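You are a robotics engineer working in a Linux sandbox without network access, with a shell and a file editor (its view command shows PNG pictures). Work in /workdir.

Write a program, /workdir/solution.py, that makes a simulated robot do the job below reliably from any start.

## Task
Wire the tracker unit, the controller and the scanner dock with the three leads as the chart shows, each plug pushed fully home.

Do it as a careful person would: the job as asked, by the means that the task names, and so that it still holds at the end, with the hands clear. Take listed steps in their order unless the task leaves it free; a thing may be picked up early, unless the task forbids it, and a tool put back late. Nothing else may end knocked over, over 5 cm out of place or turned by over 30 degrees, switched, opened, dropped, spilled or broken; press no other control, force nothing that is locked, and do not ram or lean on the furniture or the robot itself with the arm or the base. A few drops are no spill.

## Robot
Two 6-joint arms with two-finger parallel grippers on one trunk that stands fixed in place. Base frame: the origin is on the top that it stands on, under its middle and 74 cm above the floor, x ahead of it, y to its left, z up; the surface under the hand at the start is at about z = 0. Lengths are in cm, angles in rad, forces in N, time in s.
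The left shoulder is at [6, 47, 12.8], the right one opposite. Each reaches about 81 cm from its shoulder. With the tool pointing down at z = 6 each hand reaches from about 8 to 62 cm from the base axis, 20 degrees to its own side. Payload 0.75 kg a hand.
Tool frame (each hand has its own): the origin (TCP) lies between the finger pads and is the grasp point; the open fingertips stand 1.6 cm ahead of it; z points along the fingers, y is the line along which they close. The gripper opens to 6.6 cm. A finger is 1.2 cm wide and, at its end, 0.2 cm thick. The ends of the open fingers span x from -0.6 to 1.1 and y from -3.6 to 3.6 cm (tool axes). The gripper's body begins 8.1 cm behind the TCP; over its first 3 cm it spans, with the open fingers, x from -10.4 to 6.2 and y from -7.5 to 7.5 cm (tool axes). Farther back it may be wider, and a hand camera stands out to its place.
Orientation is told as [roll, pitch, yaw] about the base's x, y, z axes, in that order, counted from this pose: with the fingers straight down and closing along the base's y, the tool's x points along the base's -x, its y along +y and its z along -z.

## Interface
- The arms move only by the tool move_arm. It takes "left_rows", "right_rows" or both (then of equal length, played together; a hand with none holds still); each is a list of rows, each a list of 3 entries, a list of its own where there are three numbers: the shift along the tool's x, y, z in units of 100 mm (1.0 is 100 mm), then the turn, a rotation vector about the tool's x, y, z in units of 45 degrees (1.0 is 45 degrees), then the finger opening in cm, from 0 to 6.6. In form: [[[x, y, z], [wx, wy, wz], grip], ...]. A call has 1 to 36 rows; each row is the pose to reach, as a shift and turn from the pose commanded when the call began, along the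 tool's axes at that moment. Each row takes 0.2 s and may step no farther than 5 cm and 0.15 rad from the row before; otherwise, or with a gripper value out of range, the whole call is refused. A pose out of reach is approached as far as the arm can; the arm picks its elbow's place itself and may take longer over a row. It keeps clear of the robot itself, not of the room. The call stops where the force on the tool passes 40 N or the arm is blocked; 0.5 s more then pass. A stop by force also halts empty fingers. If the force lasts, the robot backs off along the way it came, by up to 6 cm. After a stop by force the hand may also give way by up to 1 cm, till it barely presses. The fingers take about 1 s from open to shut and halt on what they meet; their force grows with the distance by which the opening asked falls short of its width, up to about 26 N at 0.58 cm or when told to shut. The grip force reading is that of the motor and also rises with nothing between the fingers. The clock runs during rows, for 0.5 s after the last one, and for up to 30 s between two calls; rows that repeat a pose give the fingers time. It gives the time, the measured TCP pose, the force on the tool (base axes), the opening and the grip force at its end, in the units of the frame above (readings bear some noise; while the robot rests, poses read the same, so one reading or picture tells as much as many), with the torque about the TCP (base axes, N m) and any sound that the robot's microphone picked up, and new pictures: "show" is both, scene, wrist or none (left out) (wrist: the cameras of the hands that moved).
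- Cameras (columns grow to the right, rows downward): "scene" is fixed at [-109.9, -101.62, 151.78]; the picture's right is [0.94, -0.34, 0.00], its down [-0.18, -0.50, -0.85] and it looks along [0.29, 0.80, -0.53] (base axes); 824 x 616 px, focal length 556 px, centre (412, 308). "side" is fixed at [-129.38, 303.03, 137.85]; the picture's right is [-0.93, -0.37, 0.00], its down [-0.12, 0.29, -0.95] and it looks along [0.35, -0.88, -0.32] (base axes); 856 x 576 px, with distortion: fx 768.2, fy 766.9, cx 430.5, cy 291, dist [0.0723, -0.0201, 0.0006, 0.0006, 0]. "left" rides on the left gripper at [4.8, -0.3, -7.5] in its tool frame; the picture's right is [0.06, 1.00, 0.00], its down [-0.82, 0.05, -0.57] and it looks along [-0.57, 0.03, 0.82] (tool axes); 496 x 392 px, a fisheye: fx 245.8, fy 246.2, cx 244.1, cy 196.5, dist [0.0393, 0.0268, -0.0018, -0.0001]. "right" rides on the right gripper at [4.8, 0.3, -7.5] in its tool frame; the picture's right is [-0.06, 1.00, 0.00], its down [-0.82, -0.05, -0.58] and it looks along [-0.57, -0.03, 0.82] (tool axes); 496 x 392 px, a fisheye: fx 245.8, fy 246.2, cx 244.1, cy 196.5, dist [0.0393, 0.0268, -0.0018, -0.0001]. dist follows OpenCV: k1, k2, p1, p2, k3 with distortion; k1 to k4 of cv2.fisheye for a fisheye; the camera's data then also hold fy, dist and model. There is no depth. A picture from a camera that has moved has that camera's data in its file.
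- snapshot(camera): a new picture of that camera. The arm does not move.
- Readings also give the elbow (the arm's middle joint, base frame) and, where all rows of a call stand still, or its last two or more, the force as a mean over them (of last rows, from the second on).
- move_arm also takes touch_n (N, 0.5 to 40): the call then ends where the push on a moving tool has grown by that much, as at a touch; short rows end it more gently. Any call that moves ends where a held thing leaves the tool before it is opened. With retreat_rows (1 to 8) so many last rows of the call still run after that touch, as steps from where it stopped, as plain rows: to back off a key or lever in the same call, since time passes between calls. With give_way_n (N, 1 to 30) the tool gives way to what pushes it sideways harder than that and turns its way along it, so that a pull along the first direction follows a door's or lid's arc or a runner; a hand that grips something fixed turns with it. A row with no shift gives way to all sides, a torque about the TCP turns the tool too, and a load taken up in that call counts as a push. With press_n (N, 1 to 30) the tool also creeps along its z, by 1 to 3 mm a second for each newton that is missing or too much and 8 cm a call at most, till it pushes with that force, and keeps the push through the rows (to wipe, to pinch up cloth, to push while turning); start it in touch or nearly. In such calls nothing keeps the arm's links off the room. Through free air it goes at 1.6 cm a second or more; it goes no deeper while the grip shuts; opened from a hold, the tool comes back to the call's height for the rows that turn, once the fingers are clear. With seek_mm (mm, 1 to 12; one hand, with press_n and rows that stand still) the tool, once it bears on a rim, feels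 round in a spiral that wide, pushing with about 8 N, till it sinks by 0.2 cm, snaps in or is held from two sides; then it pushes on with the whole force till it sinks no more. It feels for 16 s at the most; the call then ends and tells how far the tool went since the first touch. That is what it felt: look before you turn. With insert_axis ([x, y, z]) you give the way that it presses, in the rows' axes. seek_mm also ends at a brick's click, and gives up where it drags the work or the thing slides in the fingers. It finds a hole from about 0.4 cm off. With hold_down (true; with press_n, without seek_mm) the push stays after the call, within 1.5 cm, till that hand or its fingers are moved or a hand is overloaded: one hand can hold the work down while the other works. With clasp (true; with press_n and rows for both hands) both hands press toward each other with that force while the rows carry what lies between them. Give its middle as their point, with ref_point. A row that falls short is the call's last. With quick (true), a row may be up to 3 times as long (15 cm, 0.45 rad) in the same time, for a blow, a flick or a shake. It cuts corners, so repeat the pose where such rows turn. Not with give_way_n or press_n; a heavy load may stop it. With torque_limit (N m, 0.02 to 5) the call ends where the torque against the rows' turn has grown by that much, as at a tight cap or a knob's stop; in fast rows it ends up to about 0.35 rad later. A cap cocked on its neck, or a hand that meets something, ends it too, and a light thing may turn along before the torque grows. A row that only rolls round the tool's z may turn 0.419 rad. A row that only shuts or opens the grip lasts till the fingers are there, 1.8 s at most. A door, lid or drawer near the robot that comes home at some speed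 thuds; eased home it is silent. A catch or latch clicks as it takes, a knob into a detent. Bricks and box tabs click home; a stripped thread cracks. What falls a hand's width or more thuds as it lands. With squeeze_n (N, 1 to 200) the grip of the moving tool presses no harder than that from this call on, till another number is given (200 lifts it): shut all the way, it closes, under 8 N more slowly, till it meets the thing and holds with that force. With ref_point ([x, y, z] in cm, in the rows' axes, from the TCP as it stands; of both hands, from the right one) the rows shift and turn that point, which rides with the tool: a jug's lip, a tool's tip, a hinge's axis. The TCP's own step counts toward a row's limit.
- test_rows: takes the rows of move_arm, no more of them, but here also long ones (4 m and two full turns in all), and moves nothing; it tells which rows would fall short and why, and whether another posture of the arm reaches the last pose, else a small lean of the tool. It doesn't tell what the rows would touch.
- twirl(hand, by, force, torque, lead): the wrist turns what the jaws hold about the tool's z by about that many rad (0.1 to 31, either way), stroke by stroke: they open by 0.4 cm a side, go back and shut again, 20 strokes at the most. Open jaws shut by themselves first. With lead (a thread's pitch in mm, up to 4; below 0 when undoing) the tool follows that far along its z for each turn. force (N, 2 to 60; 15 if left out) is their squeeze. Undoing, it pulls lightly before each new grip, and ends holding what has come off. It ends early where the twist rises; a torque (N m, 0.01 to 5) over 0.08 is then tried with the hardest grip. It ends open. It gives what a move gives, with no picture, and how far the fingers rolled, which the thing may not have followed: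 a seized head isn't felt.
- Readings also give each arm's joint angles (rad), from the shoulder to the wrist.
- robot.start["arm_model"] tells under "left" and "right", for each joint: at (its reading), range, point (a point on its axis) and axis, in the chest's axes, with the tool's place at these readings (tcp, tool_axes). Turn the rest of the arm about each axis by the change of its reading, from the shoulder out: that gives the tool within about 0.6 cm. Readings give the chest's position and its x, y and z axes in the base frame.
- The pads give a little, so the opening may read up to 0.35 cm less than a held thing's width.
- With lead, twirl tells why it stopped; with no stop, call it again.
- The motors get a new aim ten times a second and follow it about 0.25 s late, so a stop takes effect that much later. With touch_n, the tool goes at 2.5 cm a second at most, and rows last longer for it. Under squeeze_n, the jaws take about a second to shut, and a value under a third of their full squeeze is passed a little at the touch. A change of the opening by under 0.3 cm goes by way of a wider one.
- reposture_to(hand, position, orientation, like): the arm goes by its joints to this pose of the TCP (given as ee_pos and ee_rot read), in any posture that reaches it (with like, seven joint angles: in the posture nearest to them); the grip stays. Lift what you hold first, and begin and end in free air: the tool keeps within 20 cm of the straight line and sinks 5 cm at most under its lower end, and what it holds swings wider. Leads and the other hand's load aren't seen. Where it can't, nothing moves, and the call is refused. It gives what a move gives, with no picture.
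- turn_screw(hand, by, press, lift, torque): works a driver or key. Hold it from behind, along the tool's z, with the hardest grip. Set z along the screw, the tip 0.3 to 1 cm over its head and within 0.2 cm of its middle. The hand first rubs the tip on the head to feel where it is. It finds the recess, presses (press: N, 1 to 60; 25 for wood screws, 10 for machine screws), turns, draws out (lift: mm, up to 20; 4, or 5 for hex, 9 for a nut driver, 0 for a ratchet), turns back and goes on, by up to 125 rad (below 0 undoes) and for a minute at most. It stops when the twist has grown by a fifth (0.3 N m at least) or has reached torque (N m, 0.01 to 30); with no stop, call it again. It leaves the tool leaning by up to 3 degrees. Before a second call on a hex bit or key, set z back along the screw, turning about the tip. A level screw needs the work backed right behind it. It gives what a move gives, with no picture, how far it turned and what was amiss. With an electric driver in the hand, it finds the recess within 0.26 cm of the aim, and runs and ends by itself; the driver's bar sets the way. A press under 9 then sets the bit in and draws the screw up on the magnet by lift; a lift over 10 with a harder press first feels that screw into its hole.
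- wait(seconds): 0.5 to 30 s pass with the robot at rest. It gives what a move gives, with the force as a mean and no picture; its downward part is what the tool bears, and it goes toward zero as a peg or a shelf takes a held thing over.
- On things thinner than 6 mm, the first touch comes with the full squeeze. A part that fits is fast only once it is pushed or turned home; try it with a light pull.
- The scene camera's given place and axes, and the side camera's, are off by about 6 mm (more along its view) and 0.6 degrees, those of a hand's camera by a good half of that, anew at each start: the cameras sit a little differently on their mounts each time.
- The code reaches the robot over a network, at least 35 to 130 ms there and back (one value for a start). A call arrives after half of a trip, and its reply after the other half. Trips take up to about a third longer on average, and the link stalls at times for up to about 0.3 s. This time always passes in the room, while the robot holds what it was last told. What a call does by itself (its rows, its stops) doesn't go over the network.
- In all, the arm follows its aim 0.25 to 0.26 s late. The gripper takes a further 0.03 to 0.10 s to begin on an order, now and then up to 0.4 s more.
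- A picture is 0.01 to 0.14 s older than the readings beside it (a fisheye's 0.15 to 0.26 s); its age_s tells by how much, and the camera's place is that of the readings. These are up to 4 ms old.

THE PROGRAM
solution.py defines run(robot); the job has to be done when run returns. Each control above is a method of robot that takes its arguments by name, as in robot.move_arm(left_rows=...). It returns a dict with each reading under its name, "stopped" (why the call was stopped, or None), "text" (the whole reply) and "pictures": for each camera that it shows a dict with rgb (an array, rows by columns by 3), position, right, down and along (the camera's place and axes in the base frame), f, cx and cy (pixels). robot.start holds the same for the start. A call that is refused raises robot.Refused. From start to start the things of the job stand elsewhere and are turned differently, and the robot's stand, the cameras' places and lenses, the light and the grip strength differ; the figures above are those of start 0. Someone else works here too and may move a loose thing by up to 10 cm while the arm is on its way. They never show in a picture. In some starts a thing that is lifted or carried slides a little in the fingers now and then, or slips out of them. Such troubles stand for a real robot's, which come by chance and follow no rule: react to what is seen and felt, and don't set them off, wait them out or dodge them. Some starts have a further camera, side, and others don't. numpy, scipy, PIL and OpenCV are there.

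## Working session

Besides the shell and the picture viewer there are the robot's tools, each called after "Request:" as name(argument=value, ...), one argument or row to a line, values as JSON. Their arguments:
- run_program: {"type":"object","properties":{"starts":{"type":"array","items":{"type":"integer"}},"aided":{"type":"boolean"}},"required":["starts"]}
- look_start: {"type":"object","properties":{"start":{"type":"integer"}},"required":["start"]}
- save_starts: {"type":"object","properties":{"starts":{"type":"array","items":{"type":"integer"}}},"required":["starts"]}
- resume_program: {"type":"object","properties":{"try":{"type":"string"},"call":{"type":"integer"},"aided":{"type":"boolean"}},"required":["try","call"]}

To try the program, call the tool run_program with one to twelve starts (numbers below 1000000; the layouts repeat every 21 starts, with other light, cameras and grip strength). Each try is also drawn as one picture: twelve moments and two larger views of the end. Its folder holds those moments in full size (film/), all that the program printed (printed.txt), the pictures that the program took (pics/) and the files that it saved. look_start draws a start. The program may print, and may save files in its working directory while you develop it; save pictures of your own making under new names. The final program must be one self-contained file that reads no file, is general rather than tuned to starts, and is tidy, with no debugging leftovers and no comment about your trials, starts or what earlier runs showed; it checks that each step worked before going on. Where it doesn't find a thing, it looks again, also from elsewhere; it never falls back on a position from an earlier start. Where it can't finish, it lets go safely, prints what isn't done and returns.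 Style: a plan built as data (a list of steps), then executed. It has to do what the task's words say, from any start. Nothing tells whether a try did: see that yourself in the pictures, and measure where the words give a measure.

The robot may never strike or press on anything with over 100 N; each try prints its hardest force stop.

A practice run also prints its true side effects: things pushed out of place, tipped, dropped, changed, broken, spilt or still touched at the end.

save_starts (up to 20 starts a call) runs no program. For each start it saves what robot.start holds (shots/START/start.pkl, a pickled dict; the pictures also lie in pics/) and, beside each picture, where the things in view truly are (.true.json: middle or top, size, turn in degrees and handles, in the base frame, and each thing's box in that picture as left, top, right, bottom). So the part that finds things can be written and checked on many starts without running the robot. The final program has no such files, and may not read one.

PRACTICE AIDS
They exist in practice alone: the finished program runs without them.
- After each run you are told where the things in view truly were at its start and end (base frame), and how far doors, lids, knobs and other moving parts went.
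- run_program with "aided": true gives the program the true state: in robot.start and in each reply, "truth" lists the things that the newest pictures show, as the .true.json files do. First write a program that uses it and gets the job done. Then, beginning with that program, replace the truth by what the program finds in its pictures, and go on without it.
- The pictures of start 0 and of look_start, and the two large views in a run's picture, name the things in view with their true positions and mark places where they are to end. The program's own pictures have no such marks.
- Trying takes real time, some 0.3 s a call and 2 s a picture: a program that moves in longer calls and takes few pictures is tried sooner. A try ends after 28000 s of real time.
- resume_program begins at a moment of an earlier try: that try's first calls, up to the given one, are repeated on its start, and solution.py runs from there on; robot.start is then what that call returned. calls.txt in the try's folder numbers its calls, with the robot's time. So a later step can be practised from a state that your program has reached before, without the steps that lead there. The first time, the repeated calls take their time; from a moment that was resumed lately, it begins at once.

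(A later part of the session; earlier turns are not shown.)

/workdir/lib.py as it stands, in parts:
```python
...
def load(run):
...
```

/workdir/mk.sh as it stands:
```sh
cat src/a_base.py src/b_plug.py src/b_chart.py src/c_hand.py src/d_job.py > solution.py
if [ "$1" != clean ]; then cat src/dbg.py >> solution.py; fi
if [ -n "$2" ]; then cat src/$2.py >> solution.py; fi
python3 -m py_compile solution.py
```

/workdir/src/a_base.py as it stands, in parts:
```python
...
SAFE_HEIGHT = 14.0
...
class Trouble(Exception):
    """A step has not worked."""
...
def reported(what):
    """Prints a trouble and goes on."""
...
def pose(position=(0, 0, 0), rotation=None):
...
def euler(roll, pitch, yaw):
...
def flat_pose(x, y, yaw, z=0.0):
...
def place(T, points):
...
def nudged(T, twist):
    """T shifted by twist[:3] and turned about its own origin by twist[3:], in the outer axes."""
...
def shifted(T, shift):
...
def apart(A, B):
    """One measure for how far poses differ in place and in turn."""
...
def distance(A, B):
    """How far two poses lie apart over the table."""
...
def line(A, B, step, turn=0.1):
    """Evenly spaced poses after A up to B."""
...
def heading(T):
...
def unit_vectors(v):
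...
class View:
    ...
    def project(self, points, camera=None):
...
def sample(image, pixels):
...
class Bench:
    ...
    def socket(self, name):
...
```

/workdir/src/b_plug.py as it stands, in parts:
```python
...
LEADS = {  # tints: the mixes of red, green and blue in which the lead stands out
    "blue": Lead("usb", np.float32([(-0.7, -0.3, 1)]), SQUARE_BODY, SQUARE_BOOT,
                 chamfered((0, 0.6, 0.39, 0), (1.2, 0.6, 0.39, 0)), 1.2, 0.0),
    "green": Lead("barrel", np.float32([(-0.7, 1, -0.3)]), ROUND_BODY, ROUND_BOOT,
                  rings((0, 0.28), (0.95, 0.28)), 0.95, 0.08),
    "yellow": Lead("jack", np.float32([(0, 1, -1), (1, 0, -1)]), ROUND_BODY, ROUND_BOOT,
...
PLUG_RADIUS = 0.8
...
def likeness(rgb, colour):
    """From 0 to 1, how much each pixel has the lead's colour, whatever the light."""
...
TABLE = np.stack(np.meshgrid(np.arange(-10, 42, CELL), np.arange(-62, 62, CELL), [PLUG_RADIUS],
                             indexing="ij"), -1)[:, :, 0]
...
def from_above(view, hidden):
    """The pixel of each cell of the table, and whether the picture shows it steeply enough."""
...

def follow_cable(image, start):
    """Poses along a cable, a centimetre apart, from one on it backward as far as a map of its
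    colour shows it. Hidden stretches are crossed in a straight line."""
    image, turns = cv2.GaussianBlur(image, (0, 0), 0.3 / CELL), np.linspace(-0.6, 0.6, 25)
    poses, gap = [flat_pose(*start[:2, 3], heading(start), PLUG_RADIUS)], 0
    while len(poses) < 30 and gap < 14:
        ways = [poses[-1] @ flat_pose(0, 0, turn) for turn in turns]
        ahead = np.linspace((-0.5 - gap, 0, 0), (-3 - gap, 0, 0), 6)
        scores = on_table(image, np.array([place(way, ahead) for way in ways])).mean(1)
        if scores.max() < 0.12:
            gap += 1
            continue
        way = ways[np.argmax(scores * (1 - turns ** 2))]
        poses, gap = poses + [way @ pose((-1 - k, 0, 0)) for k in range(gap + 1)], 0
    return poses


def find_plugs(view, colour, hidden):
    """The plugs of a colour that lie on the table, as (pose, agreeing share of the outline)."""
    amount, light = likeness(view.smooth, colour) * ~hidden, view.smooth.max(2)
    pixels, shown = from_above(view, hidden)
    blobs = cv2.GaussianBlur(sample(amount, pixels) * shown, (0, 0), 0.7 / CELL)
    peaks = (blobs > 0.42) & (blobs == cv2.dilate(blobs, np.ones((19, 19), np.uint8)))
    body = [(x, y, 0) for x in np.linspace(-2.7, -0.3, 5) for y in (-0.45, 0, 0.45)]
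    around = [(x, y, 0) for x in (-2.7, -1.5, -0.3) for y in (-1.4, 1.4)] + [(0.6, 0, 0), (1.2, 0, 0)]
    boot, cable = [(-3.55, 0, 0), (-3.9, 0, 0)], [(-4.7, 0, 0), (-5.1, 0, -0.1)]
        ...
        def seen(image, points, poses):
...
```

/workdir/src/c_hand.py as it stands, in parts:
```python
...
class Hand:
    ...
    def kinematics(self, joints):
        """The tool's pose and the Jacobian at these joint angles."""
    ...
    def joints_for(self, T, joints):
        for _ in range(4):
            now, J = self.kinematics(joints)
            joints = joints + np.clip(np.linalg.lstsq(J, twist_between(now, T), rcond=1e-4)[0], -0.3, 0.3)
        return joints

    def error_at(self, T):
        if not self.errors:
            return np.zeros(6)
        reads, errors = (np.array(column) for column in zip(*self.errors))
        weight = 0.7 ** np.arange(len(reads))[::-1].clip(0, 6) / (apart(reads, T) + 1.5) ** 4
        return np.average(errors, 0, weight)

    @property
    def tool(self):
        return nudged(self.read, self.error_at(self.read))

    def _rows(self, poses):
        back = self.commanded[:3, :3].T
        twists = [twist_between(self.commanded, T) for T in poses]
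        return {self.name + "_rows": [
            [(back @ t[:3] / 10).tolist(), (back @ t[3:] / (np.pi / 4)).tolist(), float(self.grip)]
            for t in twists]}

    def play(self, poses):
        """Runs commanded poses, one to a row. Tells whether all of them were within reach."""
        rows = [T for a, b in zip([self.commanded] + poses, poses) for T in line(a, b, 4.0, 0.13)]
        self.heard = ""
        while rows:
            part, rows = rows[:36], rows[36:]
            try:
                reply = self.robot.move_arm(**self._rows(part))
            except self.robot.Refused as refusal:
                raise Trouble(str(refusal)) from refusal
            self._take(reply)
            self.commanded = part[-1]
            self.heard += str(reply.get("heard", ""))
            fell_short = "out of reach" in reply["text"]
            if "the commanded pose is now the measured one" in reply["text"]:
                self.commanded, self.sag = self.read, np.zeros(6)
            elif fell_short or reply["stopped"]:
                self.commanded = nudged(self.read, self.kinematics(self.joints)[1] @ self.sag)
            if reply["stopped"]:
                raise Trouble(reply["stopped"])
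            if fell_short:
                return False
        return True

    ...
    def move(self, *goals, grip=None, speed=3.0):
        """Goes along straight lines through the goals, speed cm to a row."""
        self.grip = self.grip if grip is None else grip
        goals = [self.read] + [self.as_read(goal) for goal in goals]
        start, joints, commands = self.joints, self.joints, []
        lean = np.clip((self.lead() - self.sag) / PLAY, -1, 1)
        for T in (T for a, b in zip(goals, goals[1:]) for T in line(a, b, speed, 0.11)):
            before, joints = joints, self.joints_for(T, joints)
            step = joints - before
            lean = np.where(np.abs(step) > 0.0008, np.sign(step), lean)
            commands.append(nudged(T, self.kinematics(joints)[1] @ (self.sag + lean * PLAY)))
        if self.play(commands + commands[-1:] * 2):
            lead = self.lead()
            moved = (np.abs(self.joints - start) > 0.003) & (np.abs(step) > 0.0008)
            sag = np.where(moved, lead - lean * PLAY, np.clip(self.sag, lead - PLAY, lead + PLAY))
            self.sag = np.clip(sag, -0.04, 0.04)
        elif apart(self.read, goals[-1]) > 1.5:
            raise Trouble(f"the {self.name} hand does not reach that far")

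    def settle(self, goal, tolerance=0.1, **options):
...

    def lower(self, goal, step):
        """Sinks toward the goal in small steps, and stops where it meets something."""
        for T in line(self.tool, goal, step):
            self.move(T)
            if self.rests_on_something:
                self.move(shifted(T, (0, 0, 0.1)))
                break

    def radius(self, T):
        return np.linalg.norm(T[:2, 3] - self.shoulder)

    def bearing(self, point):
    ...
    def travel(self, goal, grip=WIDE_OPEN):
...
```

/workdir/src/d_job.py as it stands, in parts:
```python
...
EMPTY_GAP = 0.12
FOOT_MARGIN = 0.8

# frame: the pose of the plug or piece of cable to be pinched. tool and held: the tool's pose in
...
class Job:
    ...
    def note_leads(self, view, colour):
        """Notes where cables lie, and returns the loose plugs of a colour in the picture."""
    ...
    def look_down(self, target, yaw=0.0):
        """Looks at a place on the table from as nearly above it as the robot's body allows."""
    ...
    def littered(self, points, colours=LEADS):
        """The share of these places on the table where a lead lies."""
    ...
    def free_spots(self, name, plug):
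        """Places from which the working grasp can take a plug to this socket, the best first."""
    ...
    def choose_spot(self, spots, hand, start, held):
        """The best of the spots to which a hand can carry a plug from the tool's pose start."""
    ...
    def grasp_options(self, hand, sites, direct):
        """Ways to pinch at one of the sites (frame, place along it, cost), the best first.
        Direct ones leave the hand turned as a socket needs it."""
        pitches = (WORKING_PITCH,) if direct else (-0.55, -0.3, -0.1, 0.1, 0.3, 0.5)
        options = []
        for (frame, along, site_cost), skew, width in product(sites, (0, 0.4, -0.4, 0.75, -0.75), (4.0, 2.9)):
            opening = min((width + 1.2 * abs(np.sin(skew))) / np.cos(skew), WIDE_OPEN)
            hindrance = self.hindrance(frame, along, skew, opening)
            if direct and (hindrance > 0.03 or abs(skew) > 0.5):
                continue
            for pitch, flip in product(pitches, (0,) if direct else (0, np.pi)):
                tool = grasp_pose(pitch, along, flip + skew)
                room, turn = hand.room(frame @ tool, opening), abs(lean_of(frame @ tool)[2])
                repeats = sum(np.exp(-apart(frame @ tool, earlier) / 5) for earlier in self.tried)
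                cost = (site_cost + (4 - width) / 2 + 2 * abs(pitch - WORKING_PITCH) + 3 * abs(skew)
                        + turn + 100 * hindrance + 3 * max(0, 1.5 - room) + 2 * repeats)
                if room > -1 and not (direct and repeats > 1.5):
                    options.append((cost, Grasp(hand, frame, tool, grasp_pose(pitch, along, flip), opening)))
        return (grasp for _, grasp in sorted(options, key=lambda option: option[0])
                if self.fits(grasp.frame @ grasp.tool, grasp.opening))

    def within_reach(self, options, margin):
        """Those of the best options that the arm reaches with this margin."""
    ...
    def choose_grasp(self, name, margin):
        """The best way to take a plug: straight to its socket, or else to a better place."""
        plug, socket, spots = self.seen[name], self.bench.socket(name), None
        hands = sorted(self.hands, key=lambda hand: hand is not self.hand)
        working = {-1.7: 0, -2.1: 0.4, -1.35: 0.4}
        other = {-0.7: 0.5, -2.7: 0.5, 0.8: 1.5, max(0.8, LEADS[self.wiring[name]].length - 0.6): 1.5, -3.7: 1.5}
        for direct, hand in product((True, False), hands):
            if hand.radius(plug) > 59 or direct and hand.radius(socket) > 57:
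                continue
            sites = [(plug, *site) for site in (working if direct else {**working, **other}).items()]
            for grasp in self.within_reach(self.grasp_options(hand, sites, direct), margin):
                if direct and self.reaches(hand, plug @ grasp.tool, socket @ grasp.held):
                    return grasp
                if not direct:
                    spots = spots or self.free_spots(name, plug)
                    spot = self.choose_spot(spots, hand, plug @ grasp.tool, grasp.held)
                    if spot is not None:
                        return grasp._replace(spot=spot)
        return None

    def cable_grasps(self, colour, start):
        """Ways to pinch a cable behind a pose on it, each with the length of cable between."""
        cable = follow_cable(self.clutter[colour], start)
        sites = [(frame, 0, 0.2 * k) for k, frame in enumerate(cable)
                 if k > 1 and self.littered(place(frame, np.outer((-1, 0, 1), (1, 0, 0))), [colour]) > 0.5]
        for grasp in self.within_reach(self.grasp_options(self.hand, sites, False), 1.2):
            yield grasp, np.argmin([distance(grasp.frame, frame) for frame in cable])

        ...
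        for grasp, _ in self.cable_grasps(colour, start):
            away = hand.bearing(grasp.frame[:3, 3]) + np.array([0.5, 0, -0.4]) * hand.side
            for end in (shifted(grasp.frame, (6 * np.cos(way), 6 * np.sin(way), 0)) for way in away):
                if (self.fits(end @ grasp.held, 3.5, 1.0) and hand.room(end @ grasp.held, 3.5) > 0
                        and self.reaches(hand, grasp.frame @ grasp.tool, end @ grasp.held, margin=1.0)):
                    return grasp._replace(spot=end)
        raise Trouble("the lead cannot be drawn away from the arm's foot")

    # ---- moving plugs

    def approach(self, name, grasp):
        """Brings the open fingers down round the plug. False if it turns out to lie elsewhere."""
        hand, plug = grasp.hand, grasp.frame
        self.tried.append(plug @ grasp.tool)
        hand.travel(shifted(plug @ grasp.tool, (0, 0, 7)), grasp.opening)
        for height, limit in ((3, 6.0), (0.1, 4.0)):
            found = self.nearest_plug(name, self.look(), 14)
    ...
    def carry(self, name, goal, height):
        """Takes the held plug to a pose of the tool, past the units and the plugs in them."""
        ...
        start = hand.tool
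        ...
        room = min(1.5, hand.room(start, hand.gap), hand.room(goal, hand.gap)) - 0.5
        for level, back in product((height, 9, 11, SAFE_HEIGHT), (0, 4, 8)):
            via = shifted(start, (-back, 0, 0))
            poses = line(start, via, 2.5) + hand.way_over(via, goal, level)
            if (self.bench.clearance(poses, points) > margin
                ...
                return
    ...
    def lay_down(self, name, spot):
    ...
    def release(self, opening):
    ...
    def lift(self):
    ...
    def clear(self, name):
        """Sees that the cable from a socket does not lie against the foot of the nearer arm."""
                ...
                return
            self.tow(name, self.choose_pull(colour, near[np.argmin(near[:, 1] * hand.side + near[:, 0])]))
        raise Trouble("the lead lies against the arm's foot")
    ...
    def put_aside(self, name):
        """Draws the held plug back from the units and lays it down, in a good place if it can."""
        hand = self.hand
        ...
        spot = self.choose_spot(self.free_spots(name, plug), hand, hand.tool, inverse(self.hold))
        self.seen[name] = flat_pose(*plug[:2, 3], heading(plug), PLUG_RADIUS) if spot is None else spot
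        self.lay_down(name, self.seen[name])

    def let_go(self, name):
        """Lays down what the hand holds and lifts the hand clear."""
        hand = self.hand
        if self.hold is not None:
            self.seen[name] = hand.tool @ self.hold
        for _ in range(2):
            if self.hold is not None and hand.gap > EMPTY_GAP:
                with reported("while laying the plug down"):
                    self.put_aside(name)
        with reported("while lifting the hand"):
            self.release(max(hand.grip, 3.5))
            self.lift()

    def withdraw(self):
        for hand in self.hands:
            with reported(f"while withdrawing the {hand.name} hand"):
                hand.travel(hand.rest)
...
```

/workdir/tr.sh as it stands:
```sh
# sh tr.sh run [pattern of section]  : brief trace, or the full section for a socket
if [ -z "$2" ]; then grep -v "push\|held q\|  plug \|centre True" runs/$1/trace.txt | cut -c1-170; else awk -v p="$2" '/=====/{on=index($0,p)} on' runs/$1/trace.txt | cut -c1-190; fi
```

```bash
cd /workdir; python3 - <<'E'
def sub(f,a,b,n=1):
    s=open(f).read(); assert s.count(a)>=1,(f,a); open(f,'w').write(s.replace(a,b,n))
def between(f,a,b,new):
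    s=open(f).read(); i=s.index(a); j=s.index(b,i); open(f,'w').write(s[:i]+new+s[j:])
H='src/c_hand.py'; J='src/d_job.py'; P='src/b_plug.py'
between(P,"def follow_cable(","def find_plugs(",'''def cable_pieces(image):
    """Poses, about a centimetre apart, along the thin lines in a map of the table."""
    cells, pieces = TABLE[image > 0.5][:, :2], []
    for cell in cells:
        near = cells[np.linalg.norm(cells - cell, axis=1) < 1.6]
        middle = near.mean(0)
        if len(near) > 12 and all(np.linalg.norm(middle - T[:2, 3]) > 1 for T in pieces):
            _, (length, width), (way, _) = np.linalg.svd(near - middle, full_matrices=False)
            if width < 0.33 * length:
                pieces.append(flat_pose(*middle, np.arctan2(way[1], way[0]), PLUG_RADIUS))
    return pieces


''')
between(J,"    def cable_grasps(","    # ---- moving plugs",'''    def cable_grasps(self, pieces, start):
        """Ways to pinch a cable at one of its pieces, as near to a pose on it as may be."""
        sites = [(piece, 0, 0.2 * distance(piece, start)) for piece in pieces
                 if 2 < distance(piece, start) < 22]
        return self.within_reach(self.grasp_options(self.hand, sites, False), 1.2)

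    def choose_tow(self, name):
        """The best way to pinch a plug's cable and draw the plug into the open."""
        hand, plug, colour = self.hand, self.seen[name], self.wiring[name]
        target = plug @ pose((-11, 0, 0))
        self.clutter[colour][:] = 0
        self.note_leads(self.look_down(target, hand.bearing(target[:3, 3])), colour)
        ways = [(spot - plug)[:3, 3] * (1, 1, 0) for spot in self.free_spots(name, plug)
                if distance(spot, plug) > 7]
        for grasp in self.cable_grasps(cable_pieces(self.clutter[colour]), plug @ pose((-4, 0, 0))):
            slack = distance(grasp.frame, plug)
            ends = [pose(plug[:3, 3] + way + slack * unit_vectors(way), grasp.frame[:3, :3]) for way in ways]
            end = self.choose_spot(ends, hand, grasp.frame @ grasp.tool, grasp.held)
            if end is not None:
                return grasp._replace(spot=end)
        return None

    def choose_pull(self, name, contact):
        """The best way to draw a socket's cable away from its contact with the arm's foot."""
        hand, colour = self.hand, self.wiring[name]
        others = [other for other in LEADS if other != colour]
        pieces = [piece for piece in cable_pieces(self.clutter[colour])
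                  if distance(piece, self.bench.socket(name)) > 14]
        for grasp in self.cable_grasps(pieces, pose(contact)):
            way = unit_vectors(grasp.frame[:3, 3] - contact) + 0.5 * euler(0, 0, hand.bearing(contact))[:, 0]
            ends = [shifted(grasp.frame, euler(0, 0, turn) @ (7 * unit_vectors(way)))
                    for turn in sorted(np.linspace(-0.6, 0.6, 9), key=abs)]
            ends.sort(key=lambda end: self.littered(place(end, AROUND_FINGERS), others).round(2))
            end = self.choose_spot(ends, hand, grasp.frame @ grasp.tool, grasp.held)
            if end is not None:
                return grasp._replace(spot=end)
        raise Trouble("the lead cannot be drawn away from the arm's foot")

''')
sub(J,"FOOT_MARGIN = 0.8\n","FOOT_MARGIN = 0.9\nAROUND_FINGERS = np.array(list(product(np.linspace(-2, 2, 13), np.linspace(-3, 3, 19), [0])))\n")
sub(J,"self.choose_pull(colour, near[np.argmin(near[:, 1] * hand.side + near[:, 0])])","self.choose_pull(name, near.mean(0))")
sub(J,'''        for _ in range(4):
            hand.travel(socket @''','''        for _ in range(5):
            hand.travel(socket @''')
sub(J,'''            if direct and (hindrance > 0.03 or abs(skew) > 0.5):
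''','''            if direct and hindrance > 0.03 or abs(skew) > 0.5 and (direct or along > 0):
''')
sub(J,'''        for level, back in product((height, 9, 11, SAFE_HEIGHT), (0, 4, 8)):
            via = shifted(start, (-back, 0, 0))
''','''        for level, ahead in product((height, 9, 11, SAFE_HEIGHT), (0, -4, 4, -8, 8, 12)):
            via = shifted(start, (ahead, 0, 0))
''')
between(H,"    def lower(","    def radius(",'''    def lower(self, goal, step):
        """Sinks toward the goal in small steps, and rests where it meets something."""
        for T in line(self.tool, goal, step):
            self.move(T)
            if self.rests_on_something:
                self.play([self.at_ease] * 2)
                break

''')
sub(H,'''    def _rows(self, poses):''','''    @property
    def at_ease(self):
        """The command under which the arm stays where it is, without strain."""
        return nudged(self.read, self.kinematics(self.joints)[1] @ self.sag)

    def _rows(self, poses):''')
sub(H,"                self.commanded = nudged(self.read, self.kinematics(self.joints)[1] @ self.sag)\n","                self.commanded = self.at_ease\n")
sub(H,'''        if self.play(commands + commands[-1:] * 2):
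            lead = self.lead()''','''        if not self.play(commands + commands[-1:] * 2):
            if apart(self.read, goals[-1]) > 1.5:
                raise Trouble(f"the {self.name} hand does not reach that far")
        elif not self.rests_on_something:
            lead = self.lead()''')
sub(H,'''        elif apart(self.read, goals[-1]) > 1.5:
            raise Trouble(f"the {self.name} hand does not reach that far")
''','')
between(J,"    def let_go(","    def withdraw(",'''    def let_go(self, name):
        """Lays down what the hand holds and lifts the hand clear."""
        hand = self.hand
        if self.hold is not None:
            self.seen[name] = hand.tool @ self.hold
        if self.hold is not None and hand.gap > EMPTY_GAP:
            with reported("while laying the plug aside"):
                self.put_aside(name)
        if self.hold is not None and hand.gap > EMPTY_GAP:
            with reported("while lowering the plug"):
                hand.lower(shifted(hand.tool, (0, 0, min(0, 1.2 - (hand.tool @ self.hold)[2, 3]))), 0.4)
        with reported("while lifting the hand"):
            self.release(max(hand.grip, 3.5))
            self.lift()

''')
sub(J,'''        self.seen[name] = flat_pose(*plug[:2, 3], heading(plug), PLUG_RADIUS) if spot is None else spot
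        self.lay_down(name, self.seen[name])
''','''        if spot is not None:
            self.lay_down(name, spot)
            self.seen[name] = spot
''')
sub(J,"and lays it down, in a good place if it can.","and lays it down if there is a good place.")
E
sh mk.sh; python3 - <<'E'
from lib import *
ims=[]
for run,k in (('024_start41',431),('024_start26',395),('024_start26',438),('023_start20',207),('022_start12',35),('022_start20',35)):
    L,V,b=load(run); v=V[k]
    px,shown=from_above(v,v.hidden); m=sample(likeness(v.smooth,'yellow'),px)*shown
    import time; t=time.time(); P=cable_pieces(m); print(len(P),time.time()-t)
    im=cv2.resize(v.rgb[...,::-1],None,fx=1,fy=1).copy()
    for T in P:
        q=v.project(place(T,[(-0.4,0,0),(0.4,0,0)])).astype(int); cv2.line(im,tuple(q[0]),tuple(q[1]),(255,0,255),1)
    ims.append(im[::-1,::-1])
cv2.imwrite('/tmp/b.png',np.vstack([np.hstack(ims[:3]),np.hstack(ims[3:])]))
E
```

```text
28 0.024446487426757812
33 0.024999380111694336
35 0.02525019645690918
34 0.026029109954833984
26 0.01835918426513672
5 0.004027128219604492
```

View /tmp/b.png

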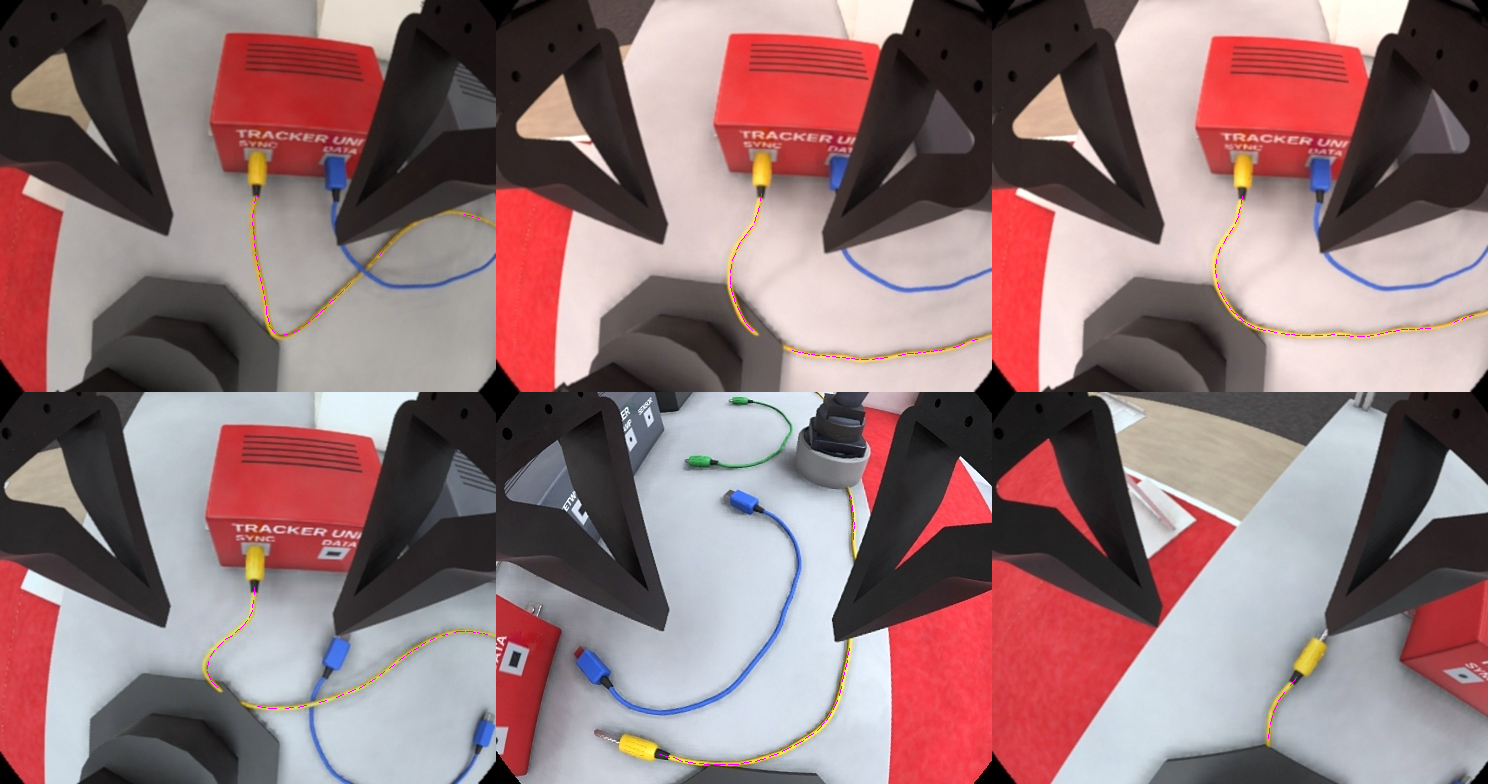

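Request:
run_program(
  starts=[31,32,33,34,35,36,37,39,40,62,47,48],
)

```text
start 31: the program ran to its end; ended at 625 s after 407 calls; force stops 0; side effects: none; picture: runs/025_start31/film.png
truly, at the start (base frame, cm): blue lead middle [3.2, 19.6, 0.4]; blue plug middle [10.8, 31.8, 0.8], turned -88.0 degrees; blue plug middle [12.9, 8.5, 0.8], turned -86.0 degrees; green lead middle [11.4, -9.6, 0.3]; green plug middle [22.8, -1.1, 0.8], turned -108.0 degrees; green plug middle [15.8, -23.1, 0.8], turned -108.0 degrees; yellow lead middle [7.6, -9.2, 0.3]; yellow plug middle [19.0, 29.3, 0.8], turned -85.0 degrees; yellow plug middle [27.1, -44.3, 0.8], turned -84.0 degrees; wiring chart middle [57.9, -2.4, 13.3], turned -82.0 degrees
truly, at the end (base frame, cm): blue lead middle [18.7, 20.5, 3.4]; blue plug middle [27.0, 32.5, 5.0], turned -90.0 degrees; blue plug middle [27.0, 8.5, 5.0], turned -90.0 degrees; green lead middle [17.6, -13.9, 3.0]; green plug middle [26.9, -5.5, 5.0], turned -90.0 degrees; green plug middle [26.9, -22.5, 5.0], turned -90.0 degrees; yellow lead middle [13.5, 3.4, 1.2]; yellow plug middle [27.9, 40.0, 5.0], turned -90.0 degrees; yellow plug middle [27.9, -30.0, 5.0], turned -90.0 degrees; lead carton middle [59.0, -37.0, 3.5], turned -96.0 degrees
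all three leads are connected

start 32: the program ran to its end; ended at 735 s after 501 calls; force stops 0; side effects: none; picture: runs/025_start32/film.png
truly, at the start (base frame, cm): blue lead middle [7.9, 20.5, 0.3]; blue plug middle [10.7, 35.0, 0.8], turned -65.0 degrees; blue plug middle [20.6, 13.1, 0.8], turned -65.0 degrees; green lead middle [6.9, -9.7, 0.5]; green plug middle [13.6, 2.3, 0.9], turned -88.0 degrees; green plug middle [16.9, -20.4, 0.9], turned -87.0 degrees; yellow lead middle [11.4, -3.8, 0.3]; yellow plug middle [22.8, 34.4, 0.8], turned -85.0 degrees; yellow plug middle [31.4, -39.1, 0.8], turned -84.0 degrees; wiring chart middle [58.2, -0.2, 13.3], turned -81.0 degrees
truly, at the end (base frame, cm): blue lead middle [18.9, 20.4, 2.8]; blue plug middle [27.0, 32.5, 5.0], turned -90.0 degrees; blue plug middle [27.0, 8.5, 5.0], turned -90.0 degrees; green lead middle [17.8, -14.0, 2.4]; green plug middle [26.8, -5.5, 4.9], turned -90.0 degrees; green plug middle [26.9, -22.5, 5.0], turned -90.0 degrees; yellow lead middle [13.7, 3.1, 1.4]; yellow plug middle [27.9, 40.0, 5.0], turned -90.0 degrees; yellow plug middle [27.9, -30.0, 5.0], turned -90.0 degrees; lead carton middle [59.0, -37.0, 3.5], turned -96.0 degrees
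connect CAMERA: stopped in row 11 (left hand): the held thing left the tool; the commanded pose is now the measured one
all three leads are connected

start 33: the program ran to its end; ended at 778 s after 532 calls; force stops 0; side effects: none; picture: runs/025_start33/film.png
truly, at the start (base frame, cm): blue lead middle [9.3, 24.6, 0.3]; blue plug middle [22.6, 31.0, 0.8], turned -119.0 degrees; blue plug middle [11.0, 10.0, 0.8], turned -119.0 degrees; green lead middle [8.9, -8.6, 0.3]; green plug middle [18.4, 1.9, 0.8], turned -96.0 degrees; green plug middle [15.8, -21.0, 0.8], turned -96.0 degrees; yellow lead middle [0.5, 0.3, 0.3]; yellow plug middle [17.3, 36.7, 0.8], turned -92.0 degrees; yellow plug middle [14.8, -37.3, 0.8], turned -92.0 degrees; wiring chart middle [56.8, 4.7, 13.3], turned -89.0 degrees; lead carton middle [59.0, -37.0, 3.5], turned -96.0 degrees
truly, at the end (base frame, cm): blue lead middle [18.7, 20.5, 3.3]; blue plug middle [27.0, 32.5, 5.0], turned -90.0 degrees; blue plug middle [27.0, 8.5, 5.0], turned -90.0 degrees; green lead middle [17.5, -13.9, 3.3]; green plug middle [26.9, -5.5, 5.0], turned -91.0 degrees; green plug middle [26.9, -22.5, 5.0], turned -91.0 degrees; yellow lead middle [10.1, 4.9, 1.2]; yellow plug middle [27.9, 40.0, 5.0], turned -90.0 degrees; yellow plug middle [27.9, -30.0, 5.0], turned -90.0 degrees; lead carton middle [59.0, -37.0, 3.5], turned -96.0 degrees
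all three leads are connected

start 34: the program ran to its end; ended at 740 s after 505 calls; force stops 0; side effects: none; picture: runs/025_start34/film.png
truly, at the start (base frame, cm): blue lead middle [11.2, 12.8, 0.3]; blue plug middle [23.3, 21.2, 0.8], turned -110.0 degrees; blue plug middle [15.2, -1.4, 0.8], turned -110.0 degrees; green lead middle [9.3, -17.9, 0.3]; green plug middle [21.8, -11.2, 0.8], turned -116.0 degrees; green plug middle [11.7, -31.9, 0.8], turned -116.0 degrees; yellow lead middle [4.2, -6.4, 0.3]; yellow plug middle [18.8, 31.0, 0.8], turned -89.0 degrees; yellow plug middle [20.7, -43.0, 0.8], turned -89.0 degrees; lead carton middle [59.0, -47.0, 3.5], turned -96.0 degrees
truly, at the end (base frame, cm): blue lead middle [18.7, 10.5, 3.4]; blue plug middle [27.0, 22.5, 5.0], turned -90.0 degrees; blue plug middle [27.0, -1.5, 5.0], turned -90.0 degrees; green lead middle [17.7, -23.5, 2.9]; green plug middle [26.9, -15.5, 5.0], turned -90.0 degrees; green plug middle [26.9, -32.5, 5.0], turned -90.0 degrees; yellow lead middle [10.2, -5.2, 1.5]; yellow plug middle [27.9, 30.0, 5.0], turned -90.0 degrees; yellow plug middle [27.9, -40.0, 5.0], turned -90.0 degrees; lead carton middle [59.0, -47.0, 3.5], turned -96.0 degrees
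all three leads are connected

start 35: the program ran to its end; ended at 725 s after 477 calls; force stops 0; side effects: none; picture: runs/025_start35/film.png
truly, at the start (base frame, cm): blue lead middle [9.5, 19.9, 0.3]; blue plug middle [19.9, 30.3, 0.8], turned -100.0 degrees; blue plug middle [15.9, 6.6, 0.8], turned -100.0 degrees; green lead middle [15.6, -10.3, 0.3]; green plug middle [23.4, 1.5, 0.8], turned -88.0 degrees; green plug middle [24.3, -21.5, 0.8], turned -88.0 degrees; yellow lead middle [2.6, 4.4, 0.3]; yellow plug middle [20.9, 40.1, 0.8], turned -94.0 degrees; yellow plug middle [15.3, -33.7, 0.8], turned -94.0 degrees; wiring chart middle [59.8, 0.9, 13.3], turned -90.0 degrees; lead carton middle [59.0, -37.0, 3.5], turned -96.0 degrees
truly, at the end (base frame, cm): blue lead middle [18.7, 20.5, 3.3]; blue plug middle [27.0, 32.5, 5.0], turned -90.0 degrees; blue plug middle [27.0, 8.5, 5.0], turned -90.0 degrees; green lead middle [17.6, -13.9, 3.0]; green plug middle [26.9, -5.5, 5.0], turned -90.0 degrees; green plug middle [26.9, -22.5, 5.0], turned -90.0 degrees; yellow lead middle [9.7, 4.9, 1.3]; yellow plug middle [27.9, 40.0, 5.0], turned -90.0 degrees; yellow plug middle [27.9, -30.0, 5.0], turned -90.0 degrees; lead carton middle [59.0, -37.0, 3.5], turned -96.0 degrees
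all three leads are connected

start 36: the program ran to its end; ended at 866 s after 633 calls; force stops 0; side effects: none; picture: runs/025_start36/film.png
truly, at the start (base frame, cm): blue lead middle [10.2, 21.0, 0.3]; blue plug middle [14.8, 35.0, 0.8], turned -73.0 degrees; blue plug middle [21.9, 12.0, 0.8], turned -73.0 degrees; green lead middle [7.9, -9.8, 0.3]; green plug middle [10.6, 4.1, 0.8], turned -66.0 degrees; green plug middle [20.3, -16.7, 0.8], turned -65.0 degrees; yellow lead middle [5.8, 14.1, 0.3]; yellow plug middle [20.8, 51.4, 0.8], turned -89.0 degrees; yellow plug middle [21.9, -22.6, 0.8], turned -89.0 degrees; wiring chart middle [56.8, 1.5, 13.3], turned -91.0 degrees
truly, at the end (base frame, cm): blue lead middle [18.7, 20.5, 3.3]; blue plug middle [27.0, 32.5, 5.0], turned -90.0 degrees; blue plug middle [27.0, 8.5, 5.0], turned -90.0 degrees; green lead middle [17.5, -14.0, 3.1]; green plug middle [26.9, -5.5, 5.0], turned -90.0 degrees; green plug middle [26.9, -22.5, 5.0], turned -90.0 degrees; yellow lead middle [10.2, 6.1, 1.3]; yellow plug middle [27.9, 40.0, 5.0], turned -90.0 degrees; yellow plug middle [27.9, -30.0, 5.0], turned -90.0 degrees; lead carton middle [59.0, -37.0, 3.5], turned -96.0 degrees
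all three leads are connected

start 37: the program ran to its end; ended at 640 s after 420 calls; force stops 0; side effects: none; picture: runs/025_start37/film.png
truly, at the start (base frame, cm): blue lead middle [10.4, 25.1, 0.3]; blue plug middle [23.3, 32.2, 0.8], turned -116.0 degrees; blue plug middle [12.9, 10.6, 0.8], turned -116.0 degrees; green lead middle [11.2, -5.7, 0.3]; green plug middle [19.5, 5.8, 0.8], turned -90.0 degrees; green plug middle [19.6, -17.3, 0.8], turned -90.0 degrees; yellow lead middle [7.3, 12.4, 0.3]; yellow plug middle [24.9, 48.5, 0.8], turned -93.0 degrees; yellow plug middle [20.7, -25.4, 0.8], turned -93.0 degrees; wiring chart middle [61.5, 0.5, 13.3], turned -90.0 degrees
truly, at the end (base frame, cm): blue lead middle [18.7, 20.5, 3.3]; blue plug middle [27.0, 32.5, 4.9], turned -90.0 degrees; blue plug middle [27.0, 8.5, 5.1], turned -90.0 degrees; green lead middle [17.5, -13.9, 3.1]; green plug middle [26.9, -5.5, 5.0], turned -91.0 degrees; green plug middle [26.9, -22.5, 5.0], turned -90.0 degrees; yellow lead middle [12.7, 5.1, 1.2]; yellow plug middle [27.9, 40.0, 5.0], turned -90.0 degrees; yellow plug middle [27.9, -30.0, 5.0], turned -90.0 degrees; lead carton middle [59.0, -37.0, 3.5], turned -96.0 degrees
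all three leads are connected

start 39: the program ran to its end; ended at 691 s after 462 calls; force stops 0; side effects: none; picture: runs/025_start39/film.png
truly, at the start (base frame, cm): blue lead middle [2.8, 5.0, 0.3]; blue plug middle [8.4, 19.1, 0.8], turned -74.0 degrees; blue plug middle [13.7, -4.4, 0.8], turned -73.0 degrees; green lead middle [6.4, -27.3, 0.3]; green plug middle [7.3, -12.8, 0.8], turned -54.0 degrees; green plug middle [19.3, -32.5, 0.8], turned -55.0 degrees; yellow lead middle [1.8, -11.8, 0.3]; yellow plug middle [14.7, 27.8, 0.8], turned -77.0 degrees; yellow plug middle [22.8, -45.8, 0.8], turned -86.0 degrees; lead carton middle [59.0, -47.0, 3.5], turned -96.0 degrees
truly, at the end (base frame, cm): blue lead middle [19.0, 10.6, 2.6]; blue plug middle [27.0, 22.6, 4.9], turned -92.0 degrees; blue plug middle [27.0, -1.5, 5.0], turned -90.0 degrees; green lead middle [17.5, -23.8, 3.3]; green plug middle [26.9, -15.5, 5.0], turned -91.0 degrees; green plug middle [26.9, -32.5, 5.0], turned -91.0 degrees; yellow lead middle [13.5, -6.0, 1.4]; yellow plug middle [27.9, 30.0, 5.0], turned -90.0 degrees; yellow plug middle [27.9, -40.0, 5.0], turned -90.0 degrees; lead carton middle [59.0, -47.0, 3.5], turned -96.0 degrees
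connect DATA: stopped in row 9 (left hand): the held thing left the tool; the commanded pose is now the measured one
all three leads are connected

start 40: the program ran to its end; ended at 665 s after 467 calls; force stops 0; side effects: none; picture: runs/025_start40/film.png
truly, at the start (base frame, cm): blue lead middle [12.4, 8.3, 0.3]; blue plug middle [17.9, 22.0, 0.8], turned -76.0 degrees; blue plug middle [23.5, -1.3, 0.8], turned -76.0 degrees; green lead middle [5.5, -24.3, 0.3]; green plug middle [6.9, -10.1, 0.8], turned -60.0 degrees; green plug middle [18.5, -30.1, 0.8], turned -60.0 degrees; yellow lead middle [0.6, -7.0, 0.2]; yellow plug middle [9.7, 32.0, 0.8], turned -80.0 degrees; yellow plug middle [22.1, -40.9, 0.8], turned -80.0 degrees
truly, at the end (base frame, cm): blue lead middle [18.7, 10.5, 3.4]; blue plug middle [27.0, 22.5, 5.0], turned -90.0 degrees; blue plug middle [27.0, -1.5, 5.0], turned -90.0 degrees; green lead middle [17.4, -24.0, 3.6]; green plug middle [26.9, -15.5, 5.0], turned -90.0 degrees; green plug middle [26.9, -32.5, 5.0], turned -91.0 degrees; yellow lead middle [10.0, -5.1, 1.2]; yellow plug middle [27.9, 30.0, 5.0], turned -90.0 degrees; yellow plug middle [27.9, -40.0, 5.0], turned -90.0 degrees; lead carton middle [59.0, -47.0, 3.5], turned -96.0 degrees
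all three leads are connected

start 62: the program ran to its end; ended at 663 s after 413 calls; force stops 0; side effects: none; picture: runs/025_start62/film.png
truly, at the start (base frame, cm): blue lead middle [6.2, 24.8, 0.3]; blue plug middle [19.3, 31.4, 0.8], turned -118.0 degrees; blue plug middle [8.1, 10.2, 0.8], turned -118.0 degrees; green lead middle [2.2, -6.5, 0.3]; green plug middle [12.3, 3.4, 0.8], turned -100.0 degrees; green plug middle [8.4, -19.3, 0.8], turned -100.0 degrees; yellow lead middle [15.5, 16.0, 0.5]; yellow plug middle [25.3, 51.9, 0.8], turned -95.0 degrees; yellow plug middle [18.9, -21.9, 0.8], turned -95.0 degrees; wiring chart middle [59.0, 9.5, 13.3], turned -96.0 degrees
truly, at the end (base frame, cm): blue lead middle [19.1, 20.7, 2.5]; blue plug middle [27.0, 32.6, 5.0], turned -91.0 degrees; blue plug middle [27.0, 8.5, 5.0], turned -90.0 degrees; green lead middle [17.5, -13.9, 3.1]; green plug middle [26.8, -5.5, 5.1], turned -91.0 degrees; green plug middle [26.9, -22.5, 5.0], turned -90.0 degrees; yellow lead middle [18.8, 6.8, 1.3]; yellow plug middle [27.9, 40.0, 5.0], turned -90.0 degrees; yellow plug middle [27.9, -30.0, 5.0], turned -90.0 degrees; lead carton middle [59.0, -37.0, 3.5], turned -96.0 degrees
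all three leads are connected

start 47: the program ran to its end; ended at 711 s after 478 calls; force stops 1, the hardest at 40 N; side effects: none; picture: runs/025_start47/film.png
truly, at the start (base frame, cm): blue lead middle [11.8, 26.3, 0.3]; blue plug middle [23.5, 35.2, 0.8], turned -108.0 degrees; blue plug middle [16.3, 12.3, 0.8], turned -108.0 degrees; green lead middle [6.7, -11.0, 0.3]; green plug middle [18.5, -3.1, 0.8], turned -110.0 degrees; green plug middle [10.5, -24.7, 0.8], turned -111.0 degrees; yellow lead middle [5.4, 15.7, 0.3]; yellow plug middle [21.0, 52.7, 0.8], turned -90.0 degrees; yellow plug middle [20.9, -21.4, 0.8], turned -90.0 degrees; wiring chart middle [61.2, 5.8, 13.3], turned -89.0 degrees
truly, at the end (base frame, cm): blue lead middle [18.7, 20.6, 3.4]; blue plug middle [27.0, 32.6, 5.0], turned -91.0 degrees; blue plug middle [27.0, 8.5, 5.0], turned -90.0 degrees; green lead middle [17.8, -14.0, 2.5]; green plug middle [26.9, -5.5, 5.0], turned -90.0 degrees; green plug middle [26.9, -22.5, 5.0], turned -90.0 degrees; yellow lead middle [11.6, 5.1, 1.4]; yellow plug middle [27.8, 40.0, 5.0], turned -89.0 degrees; yellow plug middle [27.9, -30.0, 5.0], turned -90.0 degrees; lead carton middle [59.0, -37.0, 3.5], turned -96.0 degrees
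clear SYNC: stopped in row 3 (left hand): the force on the tool passed its limit at 40 N (the readings are from after the stop); the commanded pose is now the measured one
all three leads are connected

start 48: the program ran to its end; ended at 795 s after 554 calls; force stops 0; side effects: none; picture: runs/025_start48/film.png
truly, at the start (base frame, cm): blue lead middle [2.7, 21.8, 0.4]; blue plug middle [14.7, 30.4, 0.8], turned -109.0 degrees; blue plug middle [6.8, 7.6, 0.8], turned -109.0 degrees; green lead middle [5.9, -12.9, 0.4]; green plug middle [14.8, -2.5, 0.8], turned -99.0 degrees; green plug middle [13.5, -25.6, 0.8], turned -100.0 degrees; yellow lead middle [8.0, 13.1, 0.3]; yellow plug middle [24.5, 49.5, 0.8], turned -91.0 degrees; yellow plug middle [22.9, -24.5, 0.8], turned -94.0 degrees; wiring chart middle [56.4, 8.5, 13.3], turned -90.0 degrees; lead carton middle [59.0, -37.0, 3.5], turned -96.0 degrees
truly, at the end (base frame, cm): blue lead middle [18.9, 20.5, 2.7]; blue plug middle [27.0, 32.5, 4.9], turned -90.0 degrees; blue plug middle [27.0, 8.5, 5.0], turned -90.0 degrees; green lead middle [17.7, -14.0, 2.5]; green plug middle [26.9, -5.5, 5.0], turned -90.0 degrees; green plug middle [26.9, -22.5, 5.0], turned -90.0 degrees; yellow lead middle [12.4, 5.7, 1.3]; yellow plug middle [27.9, 40.0, 5.0], turned -90.0 degrees; yellow plug middle [27.9, -30.0, 5.0], turned -90.0 degrees; lead carton middle [59.0, -37.0, 3.5], turned -96.0 degrees
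all three leads are connected
```

```bash
cd /workdir; sh tr.sh 025_start32 CAMERA | grep -v "push\|held q.*tip \[ *[-0]*[01]\."; echo; sh tr.sh 025_start39 DATA | grep -v "push\|held q.*tip \[ *[-0]*[01]\."; echo; sh tr.sh 025_start47 | sed -n '/clear/,$p'; grep -H "from foot" runs/025*/trace.txt | awk '$5<3{printf "%s %s; ", substr($1,10,7),$5}'
```

```text
 125 ===== connect CAMERA () {} t=196
 128   plug [22.4  13.63  0.64  0.   -1.62 24.94] loc 97 tool [24.06 13.14 13.78 -0.21 10.98 -0.17]
 130  grasp (0.8,) left [ 20.79  12.88   1.76   0.   -18.81  24.94] along -1.7 open 4.0 room 9.7 None
 132   plug [22.45 13.67  0.63 -0.   -1.43 24.71] loc 104 tool [ 20.52  12.92   8.44   0.36 -19.61  25.09]
 136   plug [22.49 13.66  0.66 -0.   -0.93 25.21] loc 62 tool [ 20.94  12.91   4.68   0.17 -18.77  25.11]
 140   centre True [22.52 13.66  0.67  0.   -1.01 25.27] q 1.00 off [-0.1   0.01 -0.07 -0.01  0.1  -0.05] F [-0.05 -0.89  1.86]
 141   pinch 1.67 [ 21.06  12.94   1.79  -0.09 -18.4   25.73] [-0.35 -0.61  2.76]
 143   held q 1.00 loc 53 pad [-1.53 -0.    0.38] rot [-5.75 -0.14] tip [-5.35  5.69 -3.22] [-7.49 25.65] F [-0.29 -1.43 -2.82] 1.67
 145    STOPPED stopped in row 11 (left hand): the held thing left the tool; the commanded pose is now the measured one
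 145 ===== let_go CAMERA <run_path>.Trouble: stopped in row 11 (left hand): the held thing left the tool; the commanded pose is now the measured one
 425 ===== connect CAMERA () {} t=611
 427   plug [23.49 11.79  0.43  0.    0.95 16.37] loc 23 tool [26.78  8.7  13.49  1.22 10.73  0.37]
 429  grasp (0.8,) left [ 21.83  11.3    1.63   0.   -16.23  16.37] along -1.7 open 4.0 room 10.1 None
 431   plug [23.55 11.75  0.68  0.   -1.35 14.95] loc 98 tool [ 21.39  11.03   8.31   0.27 -16.27  15.66]
 436   plug [23.53 11.72  0.69  0.   -1.41 15.12] loc 74 tool [ 21.72  11.2    4.7   -0.28 -19.08  15.12]
 440   centre True [23.58 11.71  0.67  0.   -1.26 15.39] q 1.00 off [ 0.02  0.04 -0.09 -0.13  0.51  0.12] F [ 1.2  -2.13 -1.12]
 441   pinch 1.72 [ 21.84  11.22   1.89   0.1  -18.98  15.28] [ 0.86 -3.   -0.67]
 443   held q 1.00 loc 54 pad [-1.74 -0.01  0.1 ] rot [0.41 0.19] tip [-4.14  3.82 -3.25] [-1.03 15.75] F [-0.27 -0.1  -3.2 ] 1.72
 461    SOUND snap
 468   short -0.01 q 1.00 loc 98 [ 0.01  0.05 -0.02 -0.08  0.86 -0.07]
 484 ===== check CAMERA
 487   short -0.06 q 1.00 loc 161 [ 0.06  0.02 -0.09  0.05  1.   -0.01]

 243 ===== connect DATA () {} t=370
 245   plug [ 8.92 19.78  0.53  0.   -0.97 33.47] loc 96 tool [ 9.85 18.76 12.9   0.66  9.96  0.81]
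 247  grasp (0.8,) left [  7.45  18.8    1.67   0.   -18.16  33.47] along -1.7 open 4.0 room 5.8 None
 249   plug [ 9.05 19.92  0.5  -0.   -0.72 33.06] loc 63 tool [  7.78  18.1    8.25  -2.23 -19.16  34.8 ]
 253   plug [ 9.21 19.77  0.34 -0.   -1.44 33.6 ] loc 58 tool [  7.67  18.79   4.33   0.08 -18.15  32.91]
 256   centre True [ 9.36 19.49  0.14 -0.   -2.05 34.64] q 1.00 off [ 0.02 -0.    0.    0.18 -0.28  0.7 ] F [ 0.29 -0.74  1.52]
 257   pinch 1.71 [  7.89  18.56   1.19   0.13 -18.96  33.88] [-0.09 -0.25  2.42]
 259   held q 1.00 loc 39 pad [-1.7   0.01 -0.05] rot [-0.22  0.58] tip [-17.55  -1.95  -3.91] [-2.93 31.67] F [-0.23  0.68 -2.88] 1.71
 261    STOPPED stopped in row 9 (left hand): the held thing left the tool; the commanded pose is now the measured one
 261 ===== let_go DATA <run_path>.Trouble: stopped in row 9 (left hand): the held thing left the tool; the commanded pose is now the measured one
 360 ===== connect DATA () {} t=527
 363   plug [ 9.76 20.93  0.12  0.    7.36 38.53] loc 71 tool [17.41 20.68 13.75  0.89 10.74  0.45]
 365  grasp (0.8,) left [  8.2   19.71   1.55  -2.91 -10.39  16.3 ] along -2.1 open 4.9 room 7.1 None
 367   plug [10.11 20.92  0.43 -0.   -1.17 36.54] loc 83 tool [  7.93  18.91   8.96  -3.81 -10.98  16.46]
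 372   plug [10.34 20.97  0.36  0.   -1.88 36.66] loc 76 tool [  8.34  19.39   4.7   -0.31 -18.14  12.93]
 377   centre True [10.49 20.81  0.2   0.   -2.89 37.95] q 0.99 off [-0.1  -0.11 -0.03  0.1  -0.32  1.04] F [-0.43 -0.44  0.88]
 378   pinch 1.72 [  8.86  19.64   1.22   1.23 -19.63  13.63] [-0.58 -1.43  1.23]
 380   held q 0.99 loc 68 pad [-2.37  0.01 -0.03] rot [-0.1   3.16] tip [-15.45  -1.71  -3.57] [-3.24 15.38] F [ 0.34  0.26 -3.22] 1.72
 383   held q 0.97 loc 77 pad [-2.36  0.01 -0.04] rot [-0.42  2.97] tip [-2.19  0.02 -0.17] [-0.38  0.31] F [-0.15 -1.    1.2 ] 1.72
 404    SOUND snap
 411   short -0.02 q 0.96 loc 54 [ 0.02  0.03 -0.09 -1.03 -1.63 -2.16]
 453 ===== check DATA
 455   short 0.07 q 1.00 loc 105 [-0.07  0.04 -0.06 -0.48  0.03 -2.24]

 386 ===== clear DATA
 389   from foot 10.13 loc 40
 389 ===== clear SYNC
 391   from foot -0.12 loc 38
 394  PULL contact [12.05 38.17  0.8 ]
 394  TOW () left [  8.86  31.89   1.97   0.   -17.19  72.78] along 0.0 open 4.0 room 1.7 [ 7.96 25.   72.78]
 404   pinch 0.28 [  8.41  32.     1.99   0.15 -17.14  72.85] [ 0.86 -1.34 -0.74]
 415   laid [ 5.18 22.55 14.47  0.01 -9.89 69.54] [ 0.17  0.33 -2.57]
 417   from foot 0.76 loc 51
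 420  PULL contact [10.88 36.38  0.8 ]
 420  TOW () left [  8.32  32.14   1.92   0.   -31.51  61.6 ] along 0.0 open 4.0 room 2.0 [ 6.86 25.63 61.6 ]
 429   pinch 0.3 [  7.79  32.31   1.98  -0.32 -31.54  61.8 ] [-0.34  0.07 -0.1 ]
 439    STOPPED stopped in row 3 (left hand): the force on the tool passed its limit at 40 N (the readings are from after the stop); the commanded pose is now the measure
 439 ===== let_go SYNC <run_path>.Trouble: stopped in row 3 (left hand): the force on the tool passed its limit at 40 N (the readings are from after the stop); the comman
 449   laid [ 12.01  26.68  14.05  -0.09 -30.95  29.53] [ 0.37  0.13 -2.5 ]
 450 ===== connect SYNC () {} t=659
 450 ===== clear DATA
 452   from foot 10.13 loc 55
 452 ===== clear SYNC
 454   from foot 1.47 loc 41
 454 ===== clear TRIGGER
 457   from foot 9.60 loc 47
 457 ===== check SENSOR
 459   short 0.04 q 1.00 loc 178 [-0.04  0.05 -0.03 -0.37  2.53 -0.67]
 460 ===== check CAMERA
 463   short -0.05 q 1.00 loc 162 [ 0.05  0.09 -0.09  2.04  1.47  0.95]
 463 ===== check DATA
 465   short -0.01 q 0.99 loc 113 [ 0.01  0.07 -0.07 -1.05  0.35 -0.37]
 466 ===== check SYNC
 468   short 0.09 q 1.00 loc 55 [-0.09  0.01 -0.08  0.4   0.23  0.44]
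 469 ===== check TRIGGER
 472   short -0.02 q 1.00 loc 69 [ 0.02  0.02 -0.1  -0.53  1.03  0.47]
 473 ===== check POWER
 475   short 0.07 q 1.00 loc 90 [-0.07  0.02  0.01  0.08  3.02  0.48]
start33 2.00; start34 1.47; start35 2.71; start36 1.47; start37 -0.13; start37 1.46; start39 1.79; start40 2.00; start47 -0.12; start47 0.76; start47 1.47; start48 0.22; start48 2.29; start62 -1.35; start62 1.47; 
```

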